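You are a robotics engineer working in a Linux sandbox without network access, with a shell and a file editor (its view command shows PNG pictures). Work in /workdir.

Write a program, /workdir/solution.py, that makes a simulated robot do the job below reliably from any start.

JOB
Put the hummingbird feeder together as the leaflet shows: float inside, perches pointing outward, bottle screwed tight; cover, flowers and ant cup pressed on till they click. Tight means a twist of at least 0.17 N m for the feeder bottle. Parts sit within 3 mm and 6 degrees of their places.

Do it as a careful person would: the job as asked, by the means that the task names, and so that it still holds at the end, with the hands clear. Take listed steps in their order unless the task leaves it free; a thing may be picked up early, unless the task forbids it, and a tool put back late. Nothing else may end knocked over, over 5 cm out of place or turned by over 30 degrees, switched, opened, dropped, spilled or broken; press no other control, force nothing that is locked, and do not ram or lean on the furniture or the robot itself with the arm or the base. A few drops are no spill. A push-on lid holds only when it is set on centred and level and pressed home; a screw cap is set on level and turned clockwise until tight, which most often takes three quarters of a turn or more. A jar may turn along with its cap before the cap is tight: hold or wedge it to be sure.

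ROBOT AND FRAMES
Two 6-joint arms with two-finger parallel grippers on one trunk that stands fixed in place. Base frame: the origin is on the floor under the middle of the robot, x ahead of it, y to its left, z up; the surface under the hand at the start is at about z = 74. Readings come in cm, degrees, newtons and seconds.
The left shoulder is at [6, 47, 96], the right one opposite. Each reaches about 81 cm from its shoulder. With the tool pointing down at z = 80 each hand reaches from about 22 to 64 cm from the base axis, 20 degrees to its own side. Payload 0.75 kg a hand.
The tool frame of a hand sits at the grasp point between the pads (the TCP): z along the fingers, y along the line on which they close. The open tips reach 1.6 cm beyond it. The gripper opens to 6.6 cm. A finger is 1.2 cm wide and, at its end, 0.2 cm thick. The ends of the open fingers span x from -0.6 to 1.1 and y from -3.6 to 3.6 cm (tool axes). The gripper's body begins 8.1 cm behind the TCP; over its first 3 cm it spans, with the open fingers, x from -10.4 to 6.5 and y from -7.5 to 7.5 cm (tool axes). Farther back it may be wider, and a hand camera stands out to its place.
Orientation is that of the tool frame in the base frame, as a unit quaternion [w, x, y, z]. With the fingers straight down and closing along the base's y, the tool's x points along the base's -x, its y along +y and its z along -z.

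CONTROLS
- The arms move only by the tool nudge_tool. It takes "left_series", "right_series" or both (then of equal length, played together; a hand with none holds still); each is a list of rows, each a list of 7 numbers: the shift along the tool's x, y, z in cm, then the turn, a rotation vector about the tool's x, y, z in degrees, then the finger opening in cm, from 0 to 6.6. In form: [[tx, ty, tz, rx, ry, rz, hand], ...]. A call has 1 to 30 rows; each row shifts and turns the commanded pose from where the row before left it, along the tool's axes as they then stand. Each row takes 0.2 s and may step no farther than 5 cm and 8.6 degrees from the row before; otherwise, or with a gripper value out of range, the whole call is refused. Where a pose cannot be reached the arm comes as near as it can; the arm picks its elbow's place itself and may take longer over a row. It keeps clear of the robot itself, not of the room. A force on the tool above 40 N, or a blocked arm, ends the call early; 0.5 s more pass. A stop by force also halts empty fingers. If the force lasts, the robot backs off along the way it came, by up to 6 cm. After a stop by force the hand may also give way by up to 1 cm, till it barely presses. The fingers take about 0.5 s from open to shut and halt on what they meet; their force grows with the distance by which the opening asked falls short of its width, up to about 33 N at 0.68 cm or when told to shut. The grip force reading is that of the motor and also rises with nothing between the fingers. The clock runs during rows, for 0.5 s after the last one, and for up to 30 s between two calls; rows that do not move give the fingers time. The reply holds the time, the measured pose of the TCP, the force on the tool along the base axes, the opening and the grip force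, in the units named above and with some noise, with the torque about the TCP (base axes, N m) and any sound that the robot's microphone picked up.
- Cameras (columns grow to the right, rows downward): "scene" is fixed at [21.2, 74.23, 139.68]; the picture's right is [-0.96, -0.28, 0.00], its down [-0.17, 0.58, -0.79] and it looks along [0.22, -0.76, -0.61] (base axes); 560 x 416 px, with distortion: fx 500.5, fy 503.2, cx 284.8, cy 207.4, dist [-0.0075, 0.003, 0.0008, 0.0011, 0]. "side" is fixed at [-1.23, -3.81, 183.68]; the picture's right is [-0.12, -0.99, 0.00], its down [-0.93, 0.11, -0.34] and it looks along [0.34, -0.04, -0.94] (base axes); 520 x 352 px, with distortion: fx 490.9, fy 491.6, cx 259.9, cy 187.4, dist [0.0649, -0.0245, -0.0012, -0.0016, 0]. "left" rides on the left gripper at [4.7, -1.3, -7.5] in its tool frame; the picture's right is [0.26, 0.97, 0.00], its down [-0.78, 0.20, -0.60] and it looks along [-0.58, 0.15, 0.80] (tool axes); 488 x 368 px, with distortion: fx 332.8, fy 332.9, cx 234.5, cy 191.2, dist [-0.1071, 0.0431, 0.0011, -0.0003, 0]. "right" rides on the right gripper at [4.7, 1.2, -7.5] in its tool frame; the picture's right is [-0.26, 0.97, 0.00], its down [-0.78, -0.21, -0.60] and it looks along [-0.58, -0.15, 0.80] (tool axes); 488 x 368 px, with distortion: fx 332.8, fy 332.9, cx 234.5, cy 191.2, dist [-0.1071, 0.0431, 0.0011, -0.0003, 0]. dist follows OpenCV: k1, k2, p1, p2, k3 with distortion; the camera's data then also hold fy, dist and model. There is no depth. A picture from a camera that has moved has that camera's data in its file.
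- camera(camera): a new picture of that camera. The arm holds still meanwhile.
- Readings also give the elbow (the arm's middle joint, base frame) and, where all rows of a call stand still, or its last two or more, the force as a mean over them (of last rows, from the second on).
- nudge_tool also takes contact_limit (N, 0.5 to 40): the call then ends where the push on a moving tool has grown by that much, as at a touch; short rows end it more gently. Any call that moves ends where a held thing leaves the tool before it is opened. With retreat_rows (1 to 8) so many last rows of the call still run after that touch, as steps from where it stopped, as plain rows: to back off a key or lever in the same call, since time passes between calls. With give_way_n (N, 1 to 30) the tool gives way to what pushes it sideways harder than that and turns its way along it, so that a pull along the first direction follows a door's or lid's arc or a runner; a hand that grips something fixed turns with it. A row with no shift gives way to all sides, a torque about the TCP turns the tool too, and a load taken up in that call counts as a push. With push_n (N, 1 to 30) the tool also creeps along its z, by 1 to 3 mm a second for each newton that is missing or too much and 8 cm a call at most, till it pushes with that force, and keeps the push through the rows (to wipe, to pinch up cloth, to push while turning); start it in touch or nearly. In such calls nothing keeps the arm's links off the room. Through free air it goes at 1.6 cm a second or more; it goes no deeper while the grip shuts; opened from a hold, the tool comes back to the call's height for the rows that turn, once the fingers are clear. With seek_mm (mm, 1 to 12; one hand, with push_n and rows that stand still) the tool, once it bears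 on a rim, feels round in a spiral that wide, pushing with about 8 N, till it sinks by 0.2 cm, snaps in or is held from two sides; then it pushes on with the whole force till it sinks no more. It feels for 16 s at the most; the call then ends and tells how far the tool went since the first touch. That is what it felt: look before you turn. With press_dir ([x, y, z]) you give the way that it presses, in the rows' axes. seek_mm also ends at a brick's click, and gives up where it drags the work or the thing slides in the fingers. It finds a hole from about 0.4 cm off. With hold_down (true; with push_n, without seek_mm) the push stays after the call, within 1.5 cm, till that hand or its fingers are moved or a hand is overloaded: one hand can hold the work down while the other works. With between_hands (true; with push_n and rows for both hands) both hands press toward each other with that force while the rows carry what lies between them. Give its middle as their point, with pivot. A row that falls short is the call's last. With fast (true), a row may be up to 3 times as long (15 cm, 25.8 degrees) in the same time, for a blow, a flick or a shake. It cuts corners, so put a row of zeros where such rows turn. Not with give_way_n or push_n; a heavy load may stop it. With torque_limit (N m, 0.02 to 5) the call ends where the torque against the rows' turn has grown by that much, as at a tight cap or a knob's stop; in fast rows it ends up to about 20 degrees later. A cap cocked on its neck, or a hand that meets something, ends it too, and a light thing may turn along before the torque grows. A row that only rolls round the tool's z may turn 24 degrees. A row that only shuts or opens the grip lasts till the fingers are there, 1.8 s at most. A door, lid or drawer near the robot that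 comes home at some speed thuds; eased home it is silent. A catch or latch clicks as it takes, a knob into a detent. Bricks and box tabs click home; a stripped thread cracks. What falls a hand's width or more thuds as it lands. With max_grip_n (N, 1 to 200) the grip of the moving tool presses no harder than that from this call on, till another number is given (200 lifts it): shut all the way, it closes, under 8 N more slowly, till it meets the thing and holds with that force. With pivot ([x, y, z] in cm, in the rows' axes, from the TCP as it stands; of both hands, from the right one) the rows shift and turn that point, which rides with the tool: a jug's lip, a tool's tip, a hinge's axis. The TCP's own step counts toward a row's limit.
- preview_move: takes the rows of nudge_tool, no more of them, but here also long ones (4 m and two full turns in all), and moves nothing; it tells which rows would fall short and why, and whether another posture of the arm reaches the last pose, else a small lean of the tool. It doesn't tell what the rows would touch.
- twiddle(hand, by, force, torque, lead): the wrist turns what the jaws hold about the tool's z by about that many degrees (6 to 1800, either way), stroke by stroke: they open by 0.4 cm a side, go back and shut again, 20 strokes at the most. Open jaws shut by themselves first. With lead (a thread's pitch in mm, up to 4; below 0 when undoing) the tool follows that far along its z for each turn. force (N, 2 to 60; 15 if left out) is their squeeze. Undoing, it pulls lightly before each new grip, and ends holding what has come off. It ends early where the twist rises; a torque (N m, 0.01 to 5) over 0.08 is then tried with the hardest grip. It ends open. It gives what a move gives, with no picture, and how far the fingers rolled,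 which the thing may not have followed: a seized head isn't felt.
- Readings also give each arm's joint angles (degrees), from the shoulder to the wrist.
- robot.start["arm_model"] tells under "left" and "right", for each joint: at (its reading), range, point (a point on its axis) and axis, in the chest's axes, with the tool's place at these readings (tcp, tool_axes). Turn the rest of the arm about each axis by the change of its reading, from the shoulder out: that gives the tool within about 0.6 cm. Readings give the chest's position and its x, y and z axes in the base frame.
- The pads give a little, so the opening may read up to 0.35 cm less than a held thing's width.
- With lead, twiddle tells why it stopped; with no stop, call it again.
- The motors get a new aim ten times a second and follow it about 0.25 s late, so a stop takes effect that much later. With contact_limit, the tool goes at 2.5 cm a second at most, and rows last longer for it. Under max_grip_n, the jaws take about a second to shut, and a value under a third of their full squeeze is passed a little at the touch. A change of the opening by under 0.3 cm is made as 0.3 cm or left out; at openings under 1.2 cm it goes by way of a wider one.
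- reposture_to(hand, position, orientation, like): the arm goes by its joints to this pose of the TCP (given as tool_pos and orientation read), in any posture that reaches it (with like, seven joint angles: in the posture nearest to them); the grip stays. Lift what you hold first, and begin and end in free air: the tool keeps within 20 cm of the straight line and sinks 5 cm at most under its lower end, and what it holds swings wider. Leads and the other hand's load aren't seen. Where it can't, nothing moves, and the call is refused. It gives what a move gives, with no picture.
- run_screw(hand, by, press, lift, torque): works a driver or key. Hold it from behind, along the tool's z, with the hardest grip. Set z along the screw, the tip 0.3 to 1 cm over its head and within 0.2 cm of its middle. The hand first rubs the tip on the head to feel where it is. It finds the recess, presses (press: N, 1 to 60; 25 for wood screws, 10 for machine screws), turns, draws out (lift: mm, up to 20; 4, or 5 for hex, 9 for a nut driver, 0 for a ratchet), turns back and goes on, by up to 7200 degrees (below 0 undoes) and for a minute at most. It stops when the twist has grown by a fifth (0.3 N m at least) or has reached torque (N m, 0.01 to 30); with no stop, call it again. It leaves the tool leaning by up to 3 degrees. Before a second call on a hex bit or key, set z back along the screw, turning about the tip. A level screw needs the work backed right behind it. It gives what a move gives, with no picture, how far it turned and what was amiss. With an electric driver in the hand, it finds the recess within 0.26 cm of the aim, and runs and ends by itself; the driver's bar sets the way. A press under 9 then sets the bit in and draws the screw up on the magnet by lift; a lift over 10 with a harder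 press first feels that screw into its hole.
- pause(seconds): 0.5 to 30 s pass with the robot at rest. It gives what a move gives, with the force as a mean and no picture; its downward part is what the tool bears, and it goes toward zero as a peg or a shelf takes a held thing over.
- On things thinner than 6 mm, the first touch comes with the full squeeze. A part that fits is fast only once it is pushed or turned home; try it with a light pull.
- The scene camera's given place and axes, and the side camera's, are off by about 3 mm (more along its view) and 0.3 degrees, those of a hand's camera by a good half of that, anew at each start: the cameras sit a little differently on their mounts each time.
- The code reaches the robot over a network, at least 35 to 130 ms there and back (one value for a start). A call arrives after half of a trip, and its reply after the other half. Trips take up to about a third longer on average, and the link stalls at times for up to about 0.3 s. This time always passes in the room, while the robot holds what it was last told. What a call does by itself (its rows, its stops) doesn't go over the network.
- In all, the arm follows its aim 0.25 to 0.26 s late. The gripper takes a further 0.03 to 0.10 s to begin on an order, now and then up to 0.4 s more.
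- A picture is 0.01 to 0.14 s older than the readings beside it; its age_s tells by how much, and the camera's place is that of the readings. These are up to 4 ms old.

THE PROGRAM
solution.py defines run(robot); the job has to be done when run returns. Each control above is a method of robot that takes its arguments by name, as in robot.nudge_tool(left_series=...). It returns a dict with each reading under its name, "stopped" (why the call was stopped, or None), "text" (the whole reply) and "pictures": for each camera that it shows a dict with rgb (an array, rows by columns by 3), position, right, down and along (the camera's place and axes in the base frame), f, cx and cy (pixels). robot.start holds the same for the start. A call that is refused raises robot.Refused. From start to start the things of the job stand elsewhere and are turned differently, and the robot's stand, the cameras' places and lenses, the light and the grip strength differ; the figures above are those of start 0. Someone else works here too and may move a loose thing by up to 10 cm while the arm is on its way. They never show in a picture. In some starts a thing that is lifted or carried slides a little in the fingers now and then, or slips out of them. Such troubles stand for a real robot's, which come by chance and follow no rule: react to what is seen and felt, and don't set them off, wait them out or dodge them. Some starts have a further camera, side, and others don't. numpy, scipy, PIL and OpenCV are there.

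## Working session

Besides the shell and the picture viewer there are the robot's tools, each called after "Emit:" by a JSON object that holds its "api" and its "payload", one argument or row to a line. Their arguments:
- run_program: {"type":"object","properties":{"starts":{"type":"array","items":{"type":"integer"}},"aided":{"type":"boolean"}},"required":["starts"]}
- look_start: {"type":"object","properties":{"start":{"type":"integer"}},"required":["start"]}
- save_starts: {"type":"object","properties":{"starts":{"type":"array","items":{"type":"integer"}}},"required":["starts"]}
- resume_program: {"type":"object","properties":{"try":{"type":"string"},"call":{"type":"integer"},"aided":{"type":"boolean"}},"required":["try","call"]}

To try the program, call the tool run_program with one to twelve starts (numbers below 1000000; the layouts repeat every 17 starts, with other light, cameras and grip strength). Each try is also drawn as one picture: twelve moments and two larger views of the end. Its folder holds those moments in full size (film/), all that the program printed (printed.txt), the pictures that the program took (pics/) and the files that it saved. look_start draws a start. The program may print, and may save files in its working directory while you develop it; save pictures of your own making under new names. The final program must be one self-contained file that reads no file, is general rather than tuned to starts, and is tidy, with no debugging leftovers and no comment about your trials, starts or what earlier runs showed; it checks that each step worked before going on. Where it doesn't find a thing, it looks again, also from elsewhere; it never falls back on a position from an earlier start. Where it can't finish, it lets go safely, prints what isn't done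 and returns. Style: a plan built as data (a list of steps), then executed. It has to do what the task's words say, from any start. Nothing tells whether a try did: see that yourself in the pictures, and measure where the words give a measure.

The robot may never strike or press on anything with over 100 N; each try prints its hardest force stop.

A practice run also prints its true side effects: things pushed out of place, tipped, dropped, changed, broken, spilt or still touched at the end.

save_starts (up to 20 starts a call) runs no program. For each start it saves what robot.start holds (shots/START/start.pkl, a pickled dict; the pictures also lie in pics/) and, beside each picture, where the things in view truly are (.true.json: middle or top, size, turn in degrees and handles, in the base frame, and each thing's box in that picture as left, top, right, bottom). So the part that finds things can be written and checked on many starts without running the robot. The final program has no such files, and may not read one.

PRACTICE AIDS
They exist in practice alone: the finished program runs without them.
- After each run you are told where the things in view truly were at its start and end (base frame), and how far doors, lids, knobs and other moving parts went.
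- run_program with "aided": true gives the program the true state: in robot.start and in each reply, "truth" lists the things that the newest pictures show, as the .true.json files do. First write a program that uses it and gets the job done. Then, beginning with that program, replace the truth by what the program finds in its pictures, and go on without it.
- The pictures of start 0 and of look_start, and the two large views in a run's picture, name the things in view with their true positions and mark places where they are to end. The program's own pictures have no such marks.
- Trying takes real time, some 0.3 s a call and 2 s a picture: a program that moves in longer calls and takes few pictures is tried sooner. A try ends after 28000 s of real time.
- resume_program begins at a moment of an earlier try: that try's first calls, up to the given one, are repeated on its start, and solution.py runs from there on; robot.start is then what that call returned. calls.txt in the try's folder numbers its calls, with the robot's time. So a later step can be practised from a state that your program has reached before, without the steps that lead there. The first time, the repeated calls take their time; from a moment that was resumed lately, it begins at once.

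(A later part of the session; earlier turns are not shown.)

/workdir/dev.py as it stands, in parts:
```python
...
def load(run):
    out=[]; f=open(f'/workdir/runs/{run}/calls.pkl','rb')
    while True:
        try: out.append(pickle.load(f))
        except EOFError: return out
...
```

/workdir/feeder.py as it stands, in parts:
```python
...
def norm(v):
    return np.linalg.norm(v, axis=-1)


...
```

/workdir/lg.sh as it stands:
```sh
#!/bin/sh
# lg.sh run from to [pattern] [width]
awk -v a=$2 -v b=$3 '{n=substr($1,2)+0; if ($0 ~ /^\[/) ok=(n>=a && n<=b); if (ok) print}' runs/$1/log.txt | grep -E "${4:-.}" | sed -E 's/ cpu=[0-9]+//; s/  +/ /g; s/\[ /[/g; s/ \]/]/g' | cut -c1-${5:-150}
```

```bash
cd /workdir && ./lg.sh 030_start37 325 350 . 230; echo ...; ./lg.sh 030_start37 400 416 . 230; echo ...;  ./lg.sh 030_start37 547 682 "SINK|PRINT|send|locate|measure|sits" 200; ./lg.sh 030_start37 988 1060 . 200
```

```text
[325 t=442] locate perch True [-0.02 -0.01 -0.12 0.21 0.13 -0.56] score 0.84 share 0.78 pts 206 ERR [-0.1 -0. -0.] tilt 37/38
[325 t=442] MOVE next_move 2.6 perch left w 1.3 tilts 32 5 from [35.72 1.26 74.46] up [-0.61 0.01 0.79] to [20.54 12.47 76.64] 
[329 t=458] locate perch True [0. 0.06 0.04 0.03 -0.51 -0.15] score 0.87 share 0.82 pts 126 ERR [-0.1 0. 0.] tilt 37/38
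[332 t=461] locate perch True [-0. 0. -0.01 -0.26 -0.06 0.1] score 0.88 share 0.84 pts 262 ERR [-0.1 0. 0.] tilt 37/38
[339 t=467] grip left 1.27 [-1.3 0.5 0.7] 32.5
[341 t=468] measure_held perch 1.00/33 [-0.16 0.21 0.09 0.23 0.44 -0.93] ERR [-0.2 -0.1 -0.1] tilt 38/38
[344 t=476] measure_held perch 0.94/31 [0.05 0.03 -0.02 0.01 0.09 0.25] ERR [-0.1 -0.1 -0.1] tilt 4/4
[344 t=476] locate feeder True [0.01 0.05 -0.01 -0.13 -0.08 0.84] score 0.96 share 0.96 pts 136 ERR [-0.1 -0.1 0.1] tilt 0/0
[346 t=479] send left 2 {} gap 1.27 F [2.2, 0.2, 1.9] T [0.08, 0.1, -0.04] {'left hand out of reach, approached as far as the arm can': "row 2 (row 2: the arm would meet the robot's body; short by 0.4 cm and 0.0 degrees)"}
[346 t=479] PRINT the left arm was stopped: out of reach
[347 t=479] grip left 1.27 [2.7 -1.1 3.7] 33.2
[350 t=487] measure_held perch 1.00/32 [0.01 0. 0.02 -0.09 0.39 -0.23] ERR [-0.2 -0. 0.1] tilt 10/10
...
[406 t=553] SINK 1.75 snapped 0 0:0.21,0.11,1.88/5 0:0.23,0.06,1.87/6 1:0.27,0.00,1.79/5 1:0.24,0.04,1.75/6 0:0.26,0.03,1.73/4
[411 t=557] send left 1 {} gap 1.27 F [13.3, -2.9, -8.3] T [-0.13, -0.38, 0.15] {'left hand out of reach, approached as far as the arm can': "row 1 (row 1: the arm would meet the robot's body; short by 0.3 cm and 0.0 degrees)"}
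[411 t=557] PRINT the left arm was stopped: out of reach
[412 t=558] grip left 1.27 [12.5 -3.1 -8.3] 32.9
[415 t=564] measure_held perch 0.83/111 [0.48 -0.3 -0.19 -21.91 -31.69 1.19] ERR [-0.1 -0. 0.1] tilt 48/57
[415 t=564] PRINT the left arm cannot reach that far
[416 t=565] grip left 1.27 [-0.9 0. 2.2] 32.8
...
[547 t=739] locate perch True [0. 0.03 0.08 -0.32 -0.2 -0.1] score 0.85 share 0.84 pts 218 ERR [-0.1 -0. 0.2] tilt 37/38
[549 t=742] locate perch True [0.07 -0.04 -0.02 -1.45 -0.42 1.95] score 0.86 share 0.82 pts 133 ERR [-0.1 -0.1 0.2] tilt 37/38
[552 t=744] locate perch True [-0.01 -0.01 -0.03 -1.69 0.15 0.99] score 0.86 share 0.83 pts 252 ERR [-0.1 -0.1 0.2] tilt 38/38
[556 t=748] measure_held perch 0.97/159 [0.05 0.02 0.03 0.47 -0.59 0.44] ERR [-0.1 -0. 0.1] tilt 38/38
[558 t=754] measure_held perch 0.76/122 [-0. 0.02 0.03 0.07 0.22 0.24] ERR [-0.2 -0. 0.] tilt 3/6
[558 t=754] locate feeder True [-0.03 0.02 0.08 -0.01 -0.05 -0.09] score 0.88 share 0.84 pts 149 ERR [-0.2 -0. 0.1] tilt 0/0
[561 t=756] measure_held perch 0.62/101 [0.03 0.01 -0. 0.11 0.06 0.19] ERR [-0.1 -0. 0.] tilt 1/3
[561 t=756] locate feeder False [0. 0. -0.08 0.01 0.05 -0.] score 0.85 share 0.91 pts 29 ERR [-0.2 -0. 0.] tilt 0/0
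[571 t=765] SINK 2.14 snapped 0 0:0.27,0.06,2.15/-1 1:0.28,0.06,2.15/-2 3:0.28,0.05,2.15/2 4:0.26,0.07,2.14/3 0:0.26,0.08,2.14/-5
[574 t=767] measure_held perch 0.76/120 [-0.03 0.05 0.02 -0. 0.1 0.11] ERR [-0.1 -0.1 0.] tilt 4/6
[574 t=767] locate feeder True [0.02 0.04 0.05 0. 0.01 0.02] score 0.87 share 0.87 pts 104 ERR [-0.1 0. 0.] tilt 0/0
[577 t=770] measure_held perch 0.62/105 [0.02 -0.05 -0.02 0.1 -0.08 -0.04] ERR [-0.1 -0. 0.1] tilt 0/2
[577 t=770] locate feeder False [0. 0. -0.05 -0. -0.01 -0.] score 0.83 share 0.87 pts 27 ERR [-0.1 0. 0.] tilt 0/0
[585 t=777] SINK 2.15 snapped 0 0:0.24,-0.00,2.15/3 1:0.24,-0.01,2.15/4 0:0.23,0.00,2.14/-2
[588 t=781] measure_held perch 0.90/149 [0. 0.02 0.01 0.08 0.84 0.24] ERR [-0.2 -0. 0.1] tilt 8/10
[588 t=781] locate feeder True [0.02 0.11 -0.02 0.04 -0.11 0.75] score 0.92 share 0.89 pts 150 ERR [-0.1 0.1 -0.] tilt 0/0
[591 t=784] measure_held perch 0.11/19 [0. 0. 0. 0. -0. -0.] ERR [0.1 -0.1 -0.8] tilt 0/28
[591 t=784] locate feeder False [0. 0. 0.02 -0.04 0.11 0.] score 0.69 share 0.58 pts 14 ERR [-0.1 0.1 0.] tilt 0/0
[598 t=791] SINK 1.39 snapped 0 0:-0.04,0.06,1.72/1 0:-0.14,0.14,1.45/1 0:-0.10,0.12,1.40/5 1:-0.12,0.10,1.39/9 0:-0.14,0.08,1.38/3
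[610 t=803] SINK 1.40 snapped 0 0:0.23,-0.23,1.77/1 0:0.12,-0.25,1.65/0 0:0.16,-0.27,1.58/1 0:0.13,-0.13,1.44/1 0:0.11,-0.12,1.44/1 1:0.09,-0.09,1.40/2 3:0.09,-0.05,1.40/6 0:0.09,-0.06,1.40/6
[624 t=816] SINK 1.43 snapped 0 0:-0.03,0.10,1.73/0 0:0.12,-0.14,1.68/1 1:0.12,-0.13,1.67/1 3:0.04,0.01,1.60/0 3:0.13,-0.12,1.50/1 3:0.13,-0.11,1.48/2 4:0.13,-0.11,1.43/0 0:0.10,-0.07,1.42/1
[635 t=826] SINK 1.39 snapped 0 0:-0.22,0.29,1.57/1 0:-0.21,0.07,1.40/6 0:-0.22,0.03,1.40/10 1:-0.21,0.01,1.39/10 0:-0.20,0.01,1.38/8
[646 t=835] SINK 1.41 snapped 0 0:0.10,-0.08,1.61/0 0:0.00,-0.15,1.45/1 0:-0.02,-0.13,1.42/5 1:-0.01,-0.13,1.41/9 0:-0.01,-0.14,1.41/7
[655 t=844] SINK 1.39 snapped 0 0:-0.03,-0.31,1.86/0 1:0.01,-0.29,1.83/2 3:0.03,-0.25,1.76/0 3:0.01,-0.25,1.72/1 4:-0.08,-0.12,1.43/2 4:-0.07,-0.13,1.39/7 0:-0.10,-0.16,1.36/5
[664 t=852] SINK 1.36 snapped 0 0:0.09,0.15,1.65/0 0:0.03,0.20,1.39/4 0:0.05,0.14,1.38/13 1:0.05,0.10,1.36/14 0:0.04,0.08,1.37/9
[678 t=865] SINK 0.27 snapped 0 0:0.06,-0.18,1.33/12 0:0.06,-0.17,1.19/4 0:0.06,-0.14,1.16/3 1:0.03,-0.11,1.02/4 1:0.03,-0.03,0.74/2 1:0.05,-0.03,0.51/4 1:0.05,-0.00,0.39/4 1:0.07,-0.01,0.29/7 1:0.07,
[682 t=869] locate feeder True [0.55 -0.06 0.07 0.02 -0.17 -0.23] score 0.84 share 0.76 pts 91 ERR [-0.2 0.1 0.1] tilt 0/0
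[682 t=869] sits perch True [0. 0. 0. 0. 0. 0.] share 0.51 pts 85 ERR [0.8 -0.2 -1.] tilt 0/29
[988 t=1270] STEP 17 check the perches
[990 t=1277] locate feeder False [0. 0. 0. 0. 0. 0.] score 0.00 share 0.00 pts 0 ERR [-0.4 -0.8 0.] tilt 0/0
[992 t=1280] locate feeder True [0.28 0.75 0.07 0. -0.02 -1.3] score 0.84 share 0.76 pts 128 ERR [-0.1 -0. 0.1] tilt 0/0
[992 t=1280] sits perch False [0. 0. 0. 0. -0. 0.] share 0.06 pts 6 ERR [1. 0. -0.7] tilt 0/22
[994 t=1284] locate feeder True [-0.04 -0.02 0.02 0.02 0. 0.35] score 0.87 share 0.79 pts 138 ERR [-0.2 -0. 0.1] tilt 0/0
[994 t=1284] sits perch False [0. 0. 0. -0. 0. 0.] share 0.16 pts 17 ERR [1. -0.2 -0.7] tilt 0/22
[995 t=1284] locate feeder True [0.01 0.02 -0.01 -0.05 -0.07 -0.13] score 0.87 share 0.79 pts 161 ERR [-0.2 -0. 0.1] tilt 0/0
[995 t=1284] sits perch True [0. 0. 0. -0. 0. 0.] share 0.91 pts 86 ERR [-0.2 -0.1 0.1] tilt 0/0
[996 t=1284] locate feeder True [0. 0.01 -0. -0. -0.03 -0.01] score 0.87 share 0.79 pts 162 ERR [-0.2 -0. 0.1] tilt 0/0
[996 t=1284] sits perch None [0. 0. 0. 0. 0. 0.] share 0.79 pts 162 ERR [-0.1 -0.1 0.1] tilt 0/0
[998 t=1289] locate feeder True [0.01 -0.01 -0. 0.06 0.11 0.2] score 0.95 share 0.94 pts 159 ERR [-0.1 -0. 0.1] tilt 0/0
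[998 t=1289] sits perch True [0. 0. 0. -0. 0. -0.] share 0.86 pts 75 ERR [-0. -0.1 0.1] tilt 0/0
[999 t=1289] locate feeder True [-0.01 0. -0.01 -0.01 0.01 -0.12] score 0.93 share 0.91 pts 156 ERR [-0.2 -0. 0.1] tilt 0/0
[999 t=1289] sits perch True [0. 0. 0. -0. -0. 0.] share 0.82 pts 81 ERR [-0.1 -0. 0.1] tilt 0/0
[1001 t=1292] locate perch True [-0.73 0.26 -0. 0.63 0.36 5.09] score 0.72 share 0.71 pts 72 ERR [0.3 -0. -0.7] tilt 1/22
[1003 t=1296] locate perch False [0. 0. 0. 0. 0. -0.] score 0.53 share 0.46 pts 95 ERR [0.3 -0. -0.7] tilt 1/22
[1003 t=1296] locate perch True [-0.12 -0.03 0.02 0. 0.59 12.45] score 0.58 share 0.51 pts 53 ERR [0.1 -0.3 -0.6] tilt 1/22
[1005 t=1299] locate perch False [0. 0. 0. -0. 0. 0.] score 0.52 share 0.39 pts 92 ERR [0.1 -0.3 -0.6] tilt 1/22
[1007 t=1306] locate perch False [0. 0. 0. -0. 0. 0.] score 0.34 share 0.28 pts 64 ERR [0.1 -0.3 -0.6] tilt 1/22
[1007 t=1306] locate perch False [0. 0. 0. -0. 0. 0.] score 0.00 share 0.00 pts 0 ERR [0.1 -0.3 -0.6] tilt 1/22
[1009 t=1310] locate perch False [0. 0. 0. -0. 0. 0.] score 0.52 share 0.48 pts 31 ERR [0.1 -0.3 -0.6] tilt 1/22
[1009 t=1310] locate perch False [0. 0. 0. -0. 0. 0.] score 0.52 share 0.48 pts 31 ERR [0.1 -0.3 -0.6] tilt 1/22
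[1011 t=1314] locate perch False [0. 0. 0. -0. 0. 0.] score 0.55 share 0.49 pts 35 ERR [0.1 -0.4 -0.6] tilt 1/22
[1011 t=1314] locate perch False [0. 0. 0. -0. 0. 0.] score 0.55 share 0.49 pts 35 ERR [0.1 -0.4 -0.6] tilt 1/22
[1013 t=1317] locate perch True [-0.29 -0.07 0. -0.12 0.35 -4.85] score 0.73 share 0.71 pts 40 ERR [-0.2 -0.4 -0.6] tilt 1/22
[1015 t=1323] locate perch True [0.59 0.25 0.52 8.77 9.66 -6.29] score 0.66 share 0.56 pts 90 ERR [0.3 0.1 0.1] tilt 14/22
[1015 t=1323] PRINT no hand can bring the perch to its place
[1016 t=1323] locate feeder False [0. 0. -0.08 -0.03 0. 0.] score 0.98 share 0.98 pts 44 ERR [-0.2 -0. 0.] tilt 0/0
[1018 t=1328] locate feeder True [0.04 -0.01 0.13 0.04 -0.06 0.08] score 0.94 share 0.91 pts 166 ERR [-0.1 -0. 0.1] tilt 0/0
[1018 t=1328] sits perch True [0. 0. 0. 0. -0. 0.] share 0.79 pts 89 ERR [-0.1 -0.1 0.2] tilt 0/0
[1019 t=1328] locate feeder True [-0.02 0.01 -0.01 0.01 -0.01 0.05] score 0.94 share 0.90 pts 166 ERR [-0.1 -0. 0.1] tilt 0/0
[1019 t=1328] sits perch False [0. 0. 0. -0. 0. 0.] share 0.59 pts 22 ERR [-0. -0.1 0.1] tilt 0/0
[1021 t=1332] locate feeder True [-0.02 0.02 -0.03 -0.03 0.05 0.16] score 0.89 share 0.84 pts 168 ERR [-0.2 -0. 0.1] tilt 0/0
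[1021 t=1332] sits perch True [0. 0. 0. 0. -0. 0.] share 0.83 pts 68 ERR [-0. -0. 0.1] tilt 0/0
[1022 t=1332] locate feeder True [0. -0.01 -0. -0. 0.01 -0.16] score 0.89 share 0.84 pts 167 ERR [-0.2 -0. 0.1] tilt 0/0
[1022 t=1332] sits perch True [0. 0. 0. 0. -0. -0.] share 0.68 pts 27 ERR [-0.1 0. 0.1] tilt 0/0
[1024 t=1335] locate perch False [0. 0. 0. 0. 0. -0.] score 0.43 share 0.36 pts 43 ERR [0.3 0.1 0.1] tilt 14/21
[1024 t=1335] locate perch False [0. 0. 0. 0. 0. -0.] score 0.43 share 0.36 pts 43 ERR [0.3 0.1 0.1] tilt 14/21
[1026 t=1338] locate perch True [-0.06 -0.27 -0.01 -0.04 0.11 -4.27] score 0.62 share 0.56 pts 35 ERR [0.3 -0.1 0.1] tilt 14/21
[1028 t=1344] locate perch False [0. 0. 0. -0. 0. -0.] score 0.48 share 0.42 pts 75 ERR [0.3 -0.1 0.1] tilt 14/21
[1028 t=1344] locate perch False [0. 0. 0. -0. 0. -0.] score 0.44 share 0.38 pts 44 ERR [0.3 -0.1 0.1] tilt 14/21
[1030 t=1347] locate perch False [0. 0. 0. -0. 0. -0.] score 0.47 share 0.39 pts 26 ERR [0.3 -0.1 0.1] tilt 14/21
[1030 t=1347] locate perch False [0. 0. 0. -0. 0. -0.] score 0.47 share 0.39 pts 26 ERR [0.3 -0.1 0.1] tilt 14/21
[1032 t=1351] locate perch True [-0.08 0.37 0. -0.24 0.25 5.03] score 0.71 share 0.63 pts 34 ERR [0.2 0.2 0.1] tilt 14/21
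[1034 t=1354] locate perch True [-0.08 0.02 -0.13 -17.49 3.7 6.12] score 0.73 share 0.68 pts 121 ERR [0.1 -0.2 0.1] tilt 17/21
[1034 t=1354] PRINT no hand can bring the perch to its place
[1035 t=1354] locate feeder True [0.05 0.04 -0.05 -0.05 -0.01 -0.03] score 0.92 share 0.86 pts 128 ERR [-0.1 0. 0.] tilt 0/0
[1035 t=1354] sits perch None [0. 0. 0. -0. -0. -0.] share 0.86 pts 128 ERR [-0.1 -0. 0.1] tilt 0/0
[1037 t=1357] locate feeder True [-0.02 -0.11 0.03 0.06 0.02 -0.05] score 0.79 share 0.66 pts 109 ERR [-0.1 -0.1 0.1] tilt 0/0
[1037 t=1357] sits perch True [0. 0. 0. -0. 0. 0.] share 0.76 pts 66 ERR [-0.1 -0.1 0.1] tilt 0/0
[1038 t=1357] locate feeder True [0. -0.04 -0.02 0.02 -0.01 -0.12] score 0.81 share 0.69 pts 113 ERR [-0.1 -0.1 0.1] tilt 0/0
[1038 t=1357] sits perch None [0. 0. 0. -0. 0. 0.] share 0.69 pts 113 ERR [-0. -0.1 0.1] tilt 0/0
[1040 t=1364] locate feeder True [-0.06 0.07 0.03 -0.04 0.03 0.14] score 0.95 share 0.95 pts 182 ERR [-0.2 -0. 0.1] tilt 0/0
[1040 t=1364] sits perch True [0. 0. 0. -0. -0. -0.] share 0.86 pts 83 ERR [-0.1 -0.1 0.1] tilt 0/0
[1041 t=1364] locate feeder True [0.01 0.01 0. -0.04 -0.02 0.01] score 0.94 share 0.94 pts 184 ERR [-0.2 -0. 0.1] tilt 0/0
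[1041 t=1364] sits perch None [0. 0. 0. 0. 0. -0.] share 0.94 pts 184 ERR [-0.1 -0. 0.1] tilt 0/0
[1043 t=1367] locate feeder True [0.02 0.02 -0. 0.05 0.03 0.] score 0.93 share 0.91 pts 161 ERR [-0.2 -0. 0.1] tilt 0/0
[1043 t=1367] sits perch True [0. 0. 0. -0. -0. 0.] share 0.80 pts 69 ERR [-0.1 -0. 0.1] tilt 0/0
[1045 t=1370] locate perch True [0.26 -0.1 -0.07 0.74 -0.36 -2.58] score 0.66 share 0.63 pts 84 ERR [0.3 -0.2 0.] tilt 17/21
[1047 t=1372] locate perch True [-0.03 -0.03 -0.18 0.65 -0.51 -0.92] score 0.61 share 0.55 pts 130 ERR [0.3 -0.2 -0.2] tilt 16/21
[1047 t=1372] PRINT no hand can bring the perch to its place
[1048 t=1372] locate feeder True [0.08 -0.09 -0.11 -0.01 -0.05 -0.53] score 0.79 share 0.71 pts 62 ERR [-0.1 -0.1 -0.] tilt 0/0
[1048 t=1372] sits perch None [0. 0. 0. -0. -0. -0.] share 0.71 pts 62 ERR [-0. -0.2 0.] tilt 0/0
[1050 t=1378] locate feeder True [-0.08 0.06 0.16 0.03 -0.06 0.38] score 0.81 share 0.69 pts 131 ERR [-0.2 -0.1 0.1] tilt 0/0
[1050 t=1378] sits perch True [0. 0. 0. -0. 0. -0.] share 0.78 pts 88 ERR [-0.2 -0.1 0.2] tilt 0/0
[1051 t=1378] locate feeder True [0. -0. 0.01 -0.01 -0.01 -0.17] score 0.81 share 0.69 pts 129 ERR [-0.2 -0.1 0.1] tilt 0/0
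[1051 t=1378] sits perch False [0. 0. 0. 0. 0. -0.] share 0.00 pts 0 ERR [-0.1 -0.1 0.2] tilt 0/0
[1053 t=1382] locate feeder True [-0.01 0.02 -0.06 -0.02 0.08 0.25] score 0.93 share 0.91 pts 161 ERR [-0.2 -0. 0.1] tilt 0/0
[1053 t=1382] sits perch True [0. 0. 0. -0. -0. 0.] share 0.89 pts 80 ERR [-0.1 -0.1 0.1] tilt 0/0
[1054 t=1382] locate feeder True [0.01 -0. 0.03 0.02 0.01 0.1] score 0.92 share 0.90 pts 160 ERR [-0.2 -0. 0.1] tilt 0/0
[1054 t=1382] sits perch True [0. 0. 0. 0. -0. -0.] share 0.88 pts 75 ERR [-0.1 -0. 0.1] tilt 0/0
[1056 t=1385] locate perch True [-0.06 0. -0.02 0.19 0.89 -1.74] score 0.61 share 0.56 pts 56 ERR [0.2 -0.2 -0.2] tilt 17/21
[1058 t=1388] locate perch True [-0.02 0.03 -0.01 0.36 2.02 1.78] score 0.60 share 0.52 pts 114 ERR [0.2 -0.2 -0.1] tilt 18/21
[1058 t=1388] PRINT no hand can bring the perch to its place
[1058 t=1388] Traceback (most recent call last):
 File "/workdir/exp.py", line 96, in full
 if not carry_out(P,S,step): P.note('FAILED'); print('FAILED',step.name); carry_out(P,S,PLAN[-1]); return
 ~~~~~~~~~^^^^^^^^^^
 File "/workdir/feeder.py", line 2031, in carry_out
 return any(succeeds(robot, assembler.recover) and succeeds(robot, step.action, assembler, *step.arguments)
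 for _ in range(ATTEMPTS))
 File "/workdir/feeder.py", line 2031, in <genexpr>
 return any(succeeds(robot, assembler.recover) and succeeds(robot, step.action, assembler, *step.arguments)
 ~~~~~~~~^^^^^^^^^^^^^^^^^^^^^^^^^^^^^^^^^^^^^^^^^^^^^^^^
 File "/workdir/exp.py", line 90, in succeeds
 if count.count(i)>3 or P.clock>1500: raise RuntimeError('enough')
 ^^^^^^^^^^^^^^^^^^^^^^^^^^^^
RuntimeError: enough
```

```bash
cd /workdir && ./lg.sh 030_start35 470 551 . 260; cat k4.py
```

```text
[474 t=642] STROKE 288 0.00 z 83.07
[477 t=651] locate feeder True [0.01 0.04 -0.03 -0.02 0.02 0.05] score 0.95 share 0.91 pts 74 ERR [0.4 0.1 0.1] tilt 0/0
[482 t=655] grip right 5.02 [-0.9 -0.3 -0.5] 30.7
[488 t=666] STROKE 287 0.00 z 83.38
[491 t=675] locate feeder True [0.12 -0.02 0.01 -0.01 0.01 -0.61] score 0.95 share 0.93 pts 78 ERR [0.4 0.1 0.1] tilt 0/0
[494 t=678] grip right 5.02 [-1.3 -1.3 0.2] 31.5
[498 t=682] send right 24 {'torque_limit': 0.12} gap 5.02 F [-0.2, -0.3, -0.5] T [0.01, -0.2, -0.11] {'stopped': 'stopped in row 4 (right hand): the torque grew by the amount asked; the commanded pose is now the measured one'}
[507 t=690] STROKE 31 0.27 z 83.71
[508 t=693] STEP 16 press the ant cup on
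[510 t=694] locate feeder True [0.19 0.03 -0.01 -0.02 -0.02 2.47] score 0.88 share 0.83 pts 156 ERR [0.5 0.1 0.1] tilt 0/0
[510 t=694] MOVE next_move 1.9 ant cup right w 4.6 tilts 0 0 from [42.25 -13.62 74.93] up [0. -0. 1.] to [47.62 -37.79 88.91] 
[512 t=700] locate ant cup True [-0.05 0.04 0.11 -0.06 0.38 0.19] score 0.98 share 0.99 pts 150 ERR [0.3 0. 0.1] tilt 0/0
[515 t=702] locate ant cup True [0.02 -0.01 0.01 0.5 -0.24 -0.07] score 0.98 share 0.97 pts 324 ERR [0.3 0. 0.1] tilt 0/0
[517 t=705] grip right 4.35 [-1.1 0.1 4.4] 31.1
[519 t=706] measure_held ant cup 0.99/151 [-0.07 -0.08 0.01 -0.23 -0.1 0.28] ERR [0.3 0. 0.1] tilt 0/0
[522 t=714] measure_held ant cup 0.98/41 [0.03 0.04 -0.04 -0.01 -0.16 0.01] ERR [0.4 0.1 0.] tilt 4/4
[522 t=714] locate feeder True [-0.06 0.03 0.05 0.03 0.01 0.85] score 0.84 share 0.82 pts 62 ERR [0.5 0.1 0.1] tilt 0/0
[525 t=718] measure_held ant cup 0.95/80 [0.01 -0.02 0.09 0.33 0.15 0.01] ERR [0.5 0. 0.1] tilt 0/0
[525 t=718] locate feeder True [0.02 -0. -0.04 -0.02 -0.01 -0.04] score 0.97 share 0.99 pts 70 ERR [0.5 0.1 0.1] tilt 0/0
[541 t=732] send right 2 {} gap 4.35 F [-7.0, 0.1, 21.1] T [0.04, -0.28, 0.0] {'heard': 'snap, pop'}
[542 t=733] SINK 0.08 snapped 1 0:0.02,-0.02,1.15/-0 0:0.08,-0.01,0.89/2 0:0.05,-0.01,0.41/0 0:0.14,0.01,0.20/11 0:0.17,0.02,0.19/15 3:0.17,0.01,0.19/16 7:0.17,0.02,0.19/13 10:0.16,0.01,0.19/14 14:0.17,0.01,0.19/17 17:0.17,0.01,0.18/20 21:0.09,-0.03,0.08/21 0:
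[545 t=736] STEP 17 check the perches
[546 t=736] locate feeder True [-0. 0.01 -0.04 0. 0.01 -0.07] score 0.98 share 1.00 pts 62 ERR [0.4 0.2 0.] tilt 0/0
[546 t=736] sits perch True [0. 0. 0. 0. 0. 0.] share 0.97 pts 38 ERR [0.4 0.1 0.] tilt 0/0
[547 t=736] locate feeder True [0.01 -0.03 0.01 0. -0. 0.21] score 0.97 share 0.98 pts 61 ERR [0.4 0.1 0.] tilt 0/0
[547 t=736] sits perch True [0. 0. 0. -0. -0. 0.] share 0.61 pts 23 ERR [0.5 0.2 0.1] tilt 0/0
[548 t=736] locate feeder True [-0.01 0.01 0.01 -0. 0. 0.03] score 0.96 share 0.97 pts 63 ERR [0.4 0.1 0.] tilt 0/0
[548 t=736] sits perch None [0. 0. 0. 0. -0. 0.] share 0.97 pts 63 ERR [0.3 0.1 0.1] tilt 0/0
[550 t=740] locate feeder True [0. -0.02 -0.05 0.03 0.02 -0.39] score 0.87 share 0.78 pts 111 ERR [0.4 0.1 -0.] tilt 0/0
[550 t=740] sits perch True [0. 0. 0. -0. 0. -0.] share 0.83 pts 72 ERR [0.4 0.1 0.] tilt 0/0
[551 t=740] locate feeder True [-0.01 -0.02 -0.01 0.01 -0.01 -0.02] score 0.85 share 0.75 pts 105 ERR [0.4 0.1 -0.] tilt 0/0
[551 t=740] sits perch True [0. 0. 0. -0. 0. -0.] share 0.83 pts 69 ERR [0.4 -0. 0.] tilt 0/0
[551 t=740] STEP 18 check that the catches have held
[551 t=740] PRINT a part was heard to spring out of its catch
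[551 t=740] PRINT a part was heard to spring out of its catch
[551 t=740] PRINT a part was heard to spring out of its catch
[551 t=740] PRINT a part was heard to spring out of its catch
[551 t=740] Traceback (most recent call last):
 File "/workdir/exp.py", line 96, in full
 if not carry_out(P,S,step): P.note('FAILED'); print('FAILED',step.name); carry_out(P,S,PLAN[-1]); return
 ~~~~~~~~~^^^^^^^^^^
 File "/workdir/feeder.py", line 2031, in carry_out
 return any(succeeds(robot, assembler.recover) and succeeds(robot, step.action, assembler, *step.arguments)
 for _ in range(ATTEMPTS))
 File "/workdir/feeder.py", line 2031, in <genexpr>
 return any(succeeds(robot, assembler.recover) and succeeds(robot, step.action, assembler, *step.arguments)
 ~~~~~~~~^^^^^^^^^^^^^^^^^^^^^^^^^^^^^^^^^^^^^^^^^^^^^^^^
 File "/workdir/exp.py", line 90, in succeeds
 if count.count(i)>3 or P.clock>1500: raise RuntimeError('enough')
 ^^^^^^^^^^^^^^^^^^^^^^^^^^^^
RuntimeError: enough
from dev import *; import glob
rows=[]
for d in sorted(glob.glob('runs/02[01]_*')):
    L=[x for x in load(d[5:]) if x[1]=='nudge_tool']
    for i,(n,name,k,r,tag) in enumerate(L):
        if 'snap' in str(r.get('heard')):
            h='left' if 'left_series' in k else 'right'; p=np.array(r[h+'_tool_pos']); out=p-[6,47*(1 if h=='left' else -1),0]; out[2]=0; R=np.linalg.norm(out); out/=R
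            j=i-1
            while L[j][3][h+'_force'][2]>6 and j>i-12: j-=1
            p0=np.array(L[j+1][3][h+'_tool_pos']); p1=np.array(L[i-1][3][h+'_tool_pos']); f=np.array(L[i-1][3][h+'_force'])
            rows.append((p[2],R,(p1-p0)@out,f@out,f[2]))
rows=np.array(rows)
for name,sel in (('flower',rows[:,0]<79.0),('cover',(rows[:,0]>=79.0)&(rows[:,0]<82)),('cup',rows[:,0]>85)):
    for lo,hi in((0,45),(45,52),(52,58),(58,80)):
        s=rows[sel&(rows[:,1]>=lo)&(rows[:,1]<hi)]
        if len(s): print(name,lo,hi,len(s),'drift %.2f+-%.2f Fr %.1f+-%.1f Fz %.1f'%(s[:,2].mean(),s[:,2].std(),s[:,3].mean(),s[:,3].std(),s[:,4].mean()))
```

View /workdir/runs/030_start37/film.png

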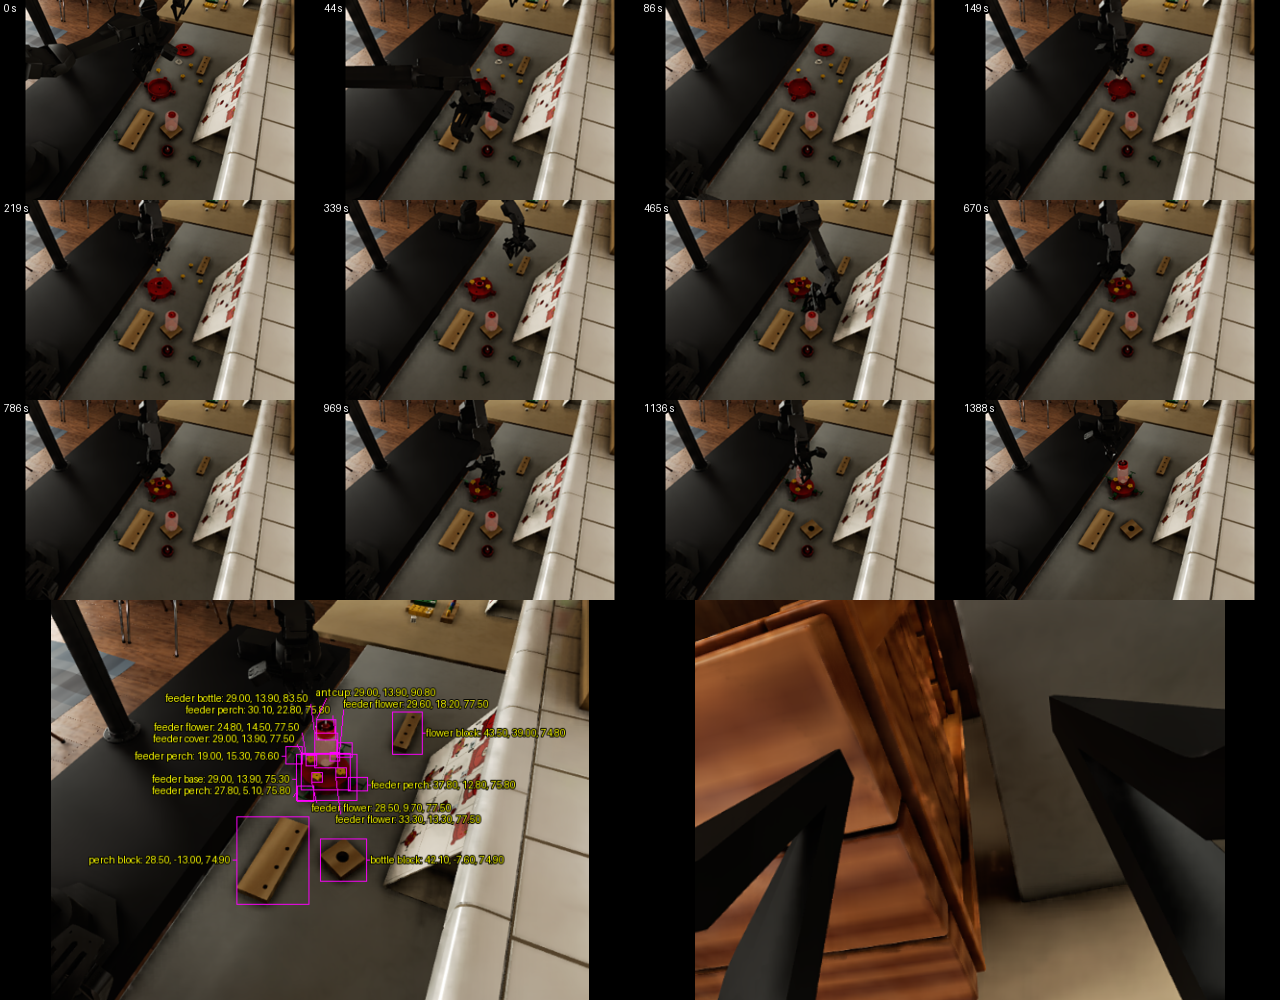

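```bash
cd /workdir && cat > k6.py <<'P'
from dev import *; import glob,sys
from scipy.spatial.transform import Rotation as Ro
np.set_printoptions(precision=2,suppress=True,linewidth=200)
for d in sorted(glob.glob('runs/0'+sys.argv[1]+'_*')):
    try: L=[x for x in load(d[5:]) if x[1]=='nudge_tool']
    except Exception as e: continue
    for i,(n,name,k,r,tag) in enumerate(L):
        if 'snap' in str(r.get('heard')):
            h='left' if 'left_series' in k else 'right'; p=np.array(r[h+'_tool_pos'])
            if p[2]<85: continue
            out=p-[6,47*(1 if h=='left' else -1),0]; out[2]=0; R=np.linalg.norm(out); out/=R; tan=np.cross([0,0,1],out); B=np.array([out,tan,[0,0,1]])
            j=i-1
            while L[j][3][h+'_force'][2]>6 and j>i-12: j-=1
            w,x,y,z=r[h+'_orientation']; M=Ro.from_quat([x,y,z,w]).as_matrix()
            print(d[5:],n,h,'R %.0f'%R,'z-axis',B@M[:,2],'y-axis',B@M[:,1],r['heard'])
            if len(sys.argv)>2 or 'pop' in r['heard']: rng=range(j-1,i+3)
            else: rng=(j,i-1,i)
            p0=np.array(L[j][3][h+'_tool_pos']); w,x,y,z=L[j][3][h+'_orientation']; M0=Ro.from_quat([x,y,z,w])
            for m in rng:
                q=L[m][3]; w,x,y,z=q[h+'_orientation']
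                print('    ',m-i,'dp',B@(q[h+'_tool_pos']-p0),'drot',B@np.degrees((Ro.from_quat([x,y,z,w])*M0.inv()).as_rotvec()),'F',B@q[h+'_force'],'T',B@q[h+'_ft_torque'],q[h+'_finger_gap'])
P
python k6.py 30; python k6.py 21
```

```text
030_start31 600 right R 56 z-axis [ 0.04  0.06 -1.  ] y-axis [-0.84 -0.53 -0.07] snap
     -7 dp [0. 0. 0.] drot [0. 0. 0.] F [-1.92 -0.02  5.9 ] T [-0.1   0.04 -0.01] 4.37
     -1 dp [ 0.05  0.02 -0.08] drot [-0.02 -1.34 -0.04] F [ 0.04 -1.12 16.5 ] T [-0.06 -0.06  0.01] 4.37
     0 dp [ 0.01  0.03 -0.14] drot [-0.12 -1.4   0.07] F [ 0.97  0.52 19.5 ] T [-0.11  0.16  0.03] 4.37
030_start34 688 right R 64 z-axis [ 0.37  0.1  -0.92] y-axis [-0.25  0.97  0.01] snap
     -7 dp [0. 0. 0.] drot [0. 0. 0.] F [ 0.05 -0.09  2.  ] T [ 0.04  0.1  -0.02] 4.4
     -1 dp [ 0.29 -0.05 -0.06] drot [ 0.03 -0.89 -0.16] F [-6.94 -1.07 20.8 ] T [0.01 0.19 0.  ] 4.4
     0 dp [ 0.31 -0.07 -0.19] drot [ 0.14 -1.04 -0.4 ] F [-5.6   0.23 21.  ] T [-0.07  0.1  -0.07] 4.4
030_start35 541 right R 42 z-axis [-0.04  0.01 -1.  ] y-axis [ 0.99  0.16 -0.04] snap, pop
     -9 dp [ 0.02 -0.    0.48] drot [0. 0. 0.] F [-0.17  0.65  1.8 ] T [0.06 0.05 0.01] 4.35
     -8 dp [0. 0. 0.] drot [0. 0. 0.] F [1.2  0.36 0.1 ] T [ 0.05  0.07 -0.04] 4.35
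     -7 dp [ 0.08  0.   -0.21] drot [-0.08 -0.08  0.  ] F [-1.67 -0.15 11.4 ] T [0.1  0.12 0.  ] 4.35
     -6 dp [ 0.1  -0.   -0.22] drot [-0.01 -0.32 -0.1 ] F [-4.04 -1.18 14.8 ] T [0.09 0.19 0.  ] 4.35
     -5 dp [ 0.09 -0.01 -0.23] drot [-0.02 -0.65 -0.1 ] F [-4.14 -0.24 16.2 ] T [ 0.08  0.23 -0.02] 4.35
     -4 dp [ 0.1  -0.01 -0.22] drot [ 0.23 -0.41 -0.16] F [-5.95  0.87 13.  ] T [ 0.01 -0.    0.01] 4.35
     -3 dp [ 0.1  -0.01 -0.22] drot [ 0.24 -0.25 -0.01] F [-5.34 -0.59 13.7 ] T [0.   0.01 0.  ] 4.35
     -2 dp [ 0.12 -0.03 -0.22] drot [ 0.4  -0.09 -0.17] F [-6.77 -0.59 16.7 ] T [ 0.01 -0.04  0.05] 4.35
     -1 dp [ 0.12 -0.03 -0.23] drot [ 0.4  -0.09 -0.17] F [-5.9  -1.29 20.1 ] T [-0.02  0.06  0.06] 4.35
     0 dp [ 0.04 -0.04 -0.33] drot [ 0.41  0.23 -0.01] F [-6.82  1.56 21.1 ] T [-0.02 -0.28  0.  ] 4.35
     1 dp [ 0.05 -0.03 -0.31] drot [ 0.49  0.31 -0.01] F [-5.09  0.58  7.5 ] T [-0.09 -0.05 -0.02] 4.35
     2 dp [ 0.07 -0.09 -0.38] drot [ 0.58  0.39 -0.01] F [-2.44  0.52  0.6 ] T [-0.02  0.08  0.01] 5.86
030_start36 641 right R 53 z-axis [-0.05  0.03 -1.  ] y-axis [-0.37  0.93  0.05] snap
     -6 dp [0. 0. 0.] drot [0. 0. 0.] F [-0.03  0.67  3.9 ] T [-0.06  0.11  0.  ] 4.49
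     -1 dp [ 0.01 -0.03 -0.07] drot [-0.28 -0.14  0.33] F [ 1.    0.67 19.  ] T [-0.01  0.14  0.01] 4.49
     0 dp [ 0.   -0.01 -0.18] drot [-0.25 -0.04  0.33] F [-3.09 -0.01 21.1 ] T [-0.08  0.18 -0.05] 4.49
030_start37 984 right R 65 z-axis [ 0.4   0.01 -0.92] y-axis [0.11 0.99 0.06] snap
     -6 dp [0. 0. 0.] drot [0. 0. 0.] F [-0.75 -0.28  1.4 ] T [-0.01  0.04  0.  ] 4.37
     -1 dp [ 0.47  0.03 -0.06] drot [-0.06 -1.25 -0.16] F [-3.95 -0.85 17.6 ] T [-0.01  0.26  0.02] 4.37
     0 dp [ 0.6  -0.01 -0.17] drot [-0.11 -1.35 -0.27] F [-6.74  0.02 20.2 ] T [-0.05  0.34 -0.02] 4.37
030_start39 660 left R 50 z-axis [-0.03 -0.16 -0.99] y-axis [ 0.95 -0.31  0.02] snap
     -7 dp [0. 0. 0.] drot [0. 0. 0.] F [0.51 0.01 1.7 ] T [-0.01  0.06 -0.01] 4.35
     -1 dp [ 0.    0.02 -0.32] drot [ 0.05 -0.74  0.29] F [ 0.82  0.67 17.5 ] T [0.02 0.15 0.  ] 4.35
     0 dp [-0.03  0.01 -0.42] drot [ 0.06 -0.74  0.38] F [-0.64  0.41 21.8 ] T [-0.    0.36  0.  ] 4.35
030_start41 707 right R 49 z-axis [ 0.01 -0.04 -1.  ] y-axis [0.98 0.22 0.01] snap
     -7 dp [0. 0. 0.] drot [0. 0. 0.] F [-1.14  0.97  1.1 ] T [-0.07  0.06  0.  ] 4.46
     -1 dp [ 0.08  0.   -0.13] drot [ 0.06 -0.8   0.27] F [-3.56  0.82 17.5 ] T [ 0.08 -0.01  0.04] 4.46
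     0 dp [ 0.03  0.03 -0.21] drot [ 0.12 -0.55  0.26] F [-4.19  0.36 19.5 ] T [-0.01 -0.04  0.  ] 4.46
030_start42 638 right R 57 z-axis [ 0.01  0.04 -1.  ] y-axis [-0.84 -0.54 -0.03] snap
     -7 dp [0. 0. 0.] drot [0. 0. 0.] F [ 2.14 -0.46  0.2 ] T [-0.02  0.05  0.02] 4.36
     -1 dp [ 0.07 -0.03 -0.53] drot [-0.01 -0.41 -0.01] F [-5.69  0.54 17.1 ] T [ 0.03 -0.02  0.01] 4.36
     0 dp [ 0.05 -0.02 -0.61] drot [-0.04 -0.16 -0.  ] F [-7.79  0.33 19.2 ] T [-0.09 -0.01 -0.02] 4.36
030_start46 624 right R 65 z-axis [ 0.41  0.05 -0.91] y-axis [-0.1   0.99  0.  ] snap
     -7 dp [0. 0. 0.] drot [0. 0. 0.] F [1.23 0.29 0.7 ] T [ 0.    0.   -0.01] 4.39
     -1 dp [ 0.16  0.   -0.26] drot [ 0.01 -0.58  0.47] F [-5.27  0.17 16.9 ] T [-0.   -0.05  0.01] 4.39
     0 dp [ 0.17 -0.   -0.34] drot [-0.09 -0.53  0.45] F [-8.66 -0.03 19.8 ] T [-0.15 -0.09 -0.04] 4.39
021_start24 700 right R 50 z-axis [ 0.01 -0.15 -0.99] y-axis [1.   0.01 0.01] snap, pop
     -6 dp [0.   0.   0.39] drot [0. 0. 0.] F [-0.38  0.81  1.5 ] T [ 0.01  0.05 -0.03] 4.48
     -5 dp [0. 0. 0.] drot [0. 0. 0.] F [-1.9   0.15  3.1 ] T [ 0.06  0.01 -0.01] 4.48
     -4 dp [ 0.14  0.01 -0.05] drot [-0.08 -0.39  0.19] F [-2.58  0.67 10.7 ] T [ 0.04  0.07 -0.02] 4.48
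     -3 dp [ 0.14  0.01 -0.07] drot [ 0.16 -0.64  0.13] F [-1.98  0.86 15.3 ] T [-0.06  0.16 -0.01] 4.48
     -2 dp [ 0.13  0.01 -0.08] drot [ 0.08 -0.24  0.02] F [-3.98  0.81 14.1 ] T [ 0.03 -0.12 -0.04] 4.48
     -1 dp [ 0.16  0.01 -0.1 ] drot [ 0.08 -0.4   0.11] F [-5.57  0.96 17.8 ] T [ 0.03  0.15 -0.01] 4.48
     0 dp [ 0.19 -0.01 -0.18] drot [ 0.08 -0.4   0.11] F [-6.18  0.68 19.  ] T [ 0.08 -0.15 -0.02] 4.48
     1 dp [ 0.22 -0.02 -0.21] drot [-0.   -0.48  0.04] F [-6.77  1.19 24.1 ] T [0.09 0.11 0.01] 4.48
     2 dp [ 0.23 -0.03 -0.22] drot [-0.   -0.48  0.04] F [-6.6   0.19 28.  ] T [ 0.08  0.23 -0.05] 4.48
021_start30 632 right R 54 z-axis [ 0.14  0.   -0.99] y-axis [-0.37  0.93 -0.05] snap
     -7 dp [0. 0. 0.] drot [0. 0. 0.] F [-2.64  0.38 -1.1 ] T [ 0.04 -0.09 -0.04] 4.37
     -1 dp [ 0.05  0.   -0.21] drot [-0.02 -0.73 -0.09] F [-4.87  0.4  17.6 ] T [-0.03  0.08 -0.01] 4.37
     0 dp [ 0.06 -0.   -0.31] drot [ 0.06 -0.51 -0.16] F [-8.62  1.01 20.2 ] T [-0.26 -0.07 -0.11] 4.37
```

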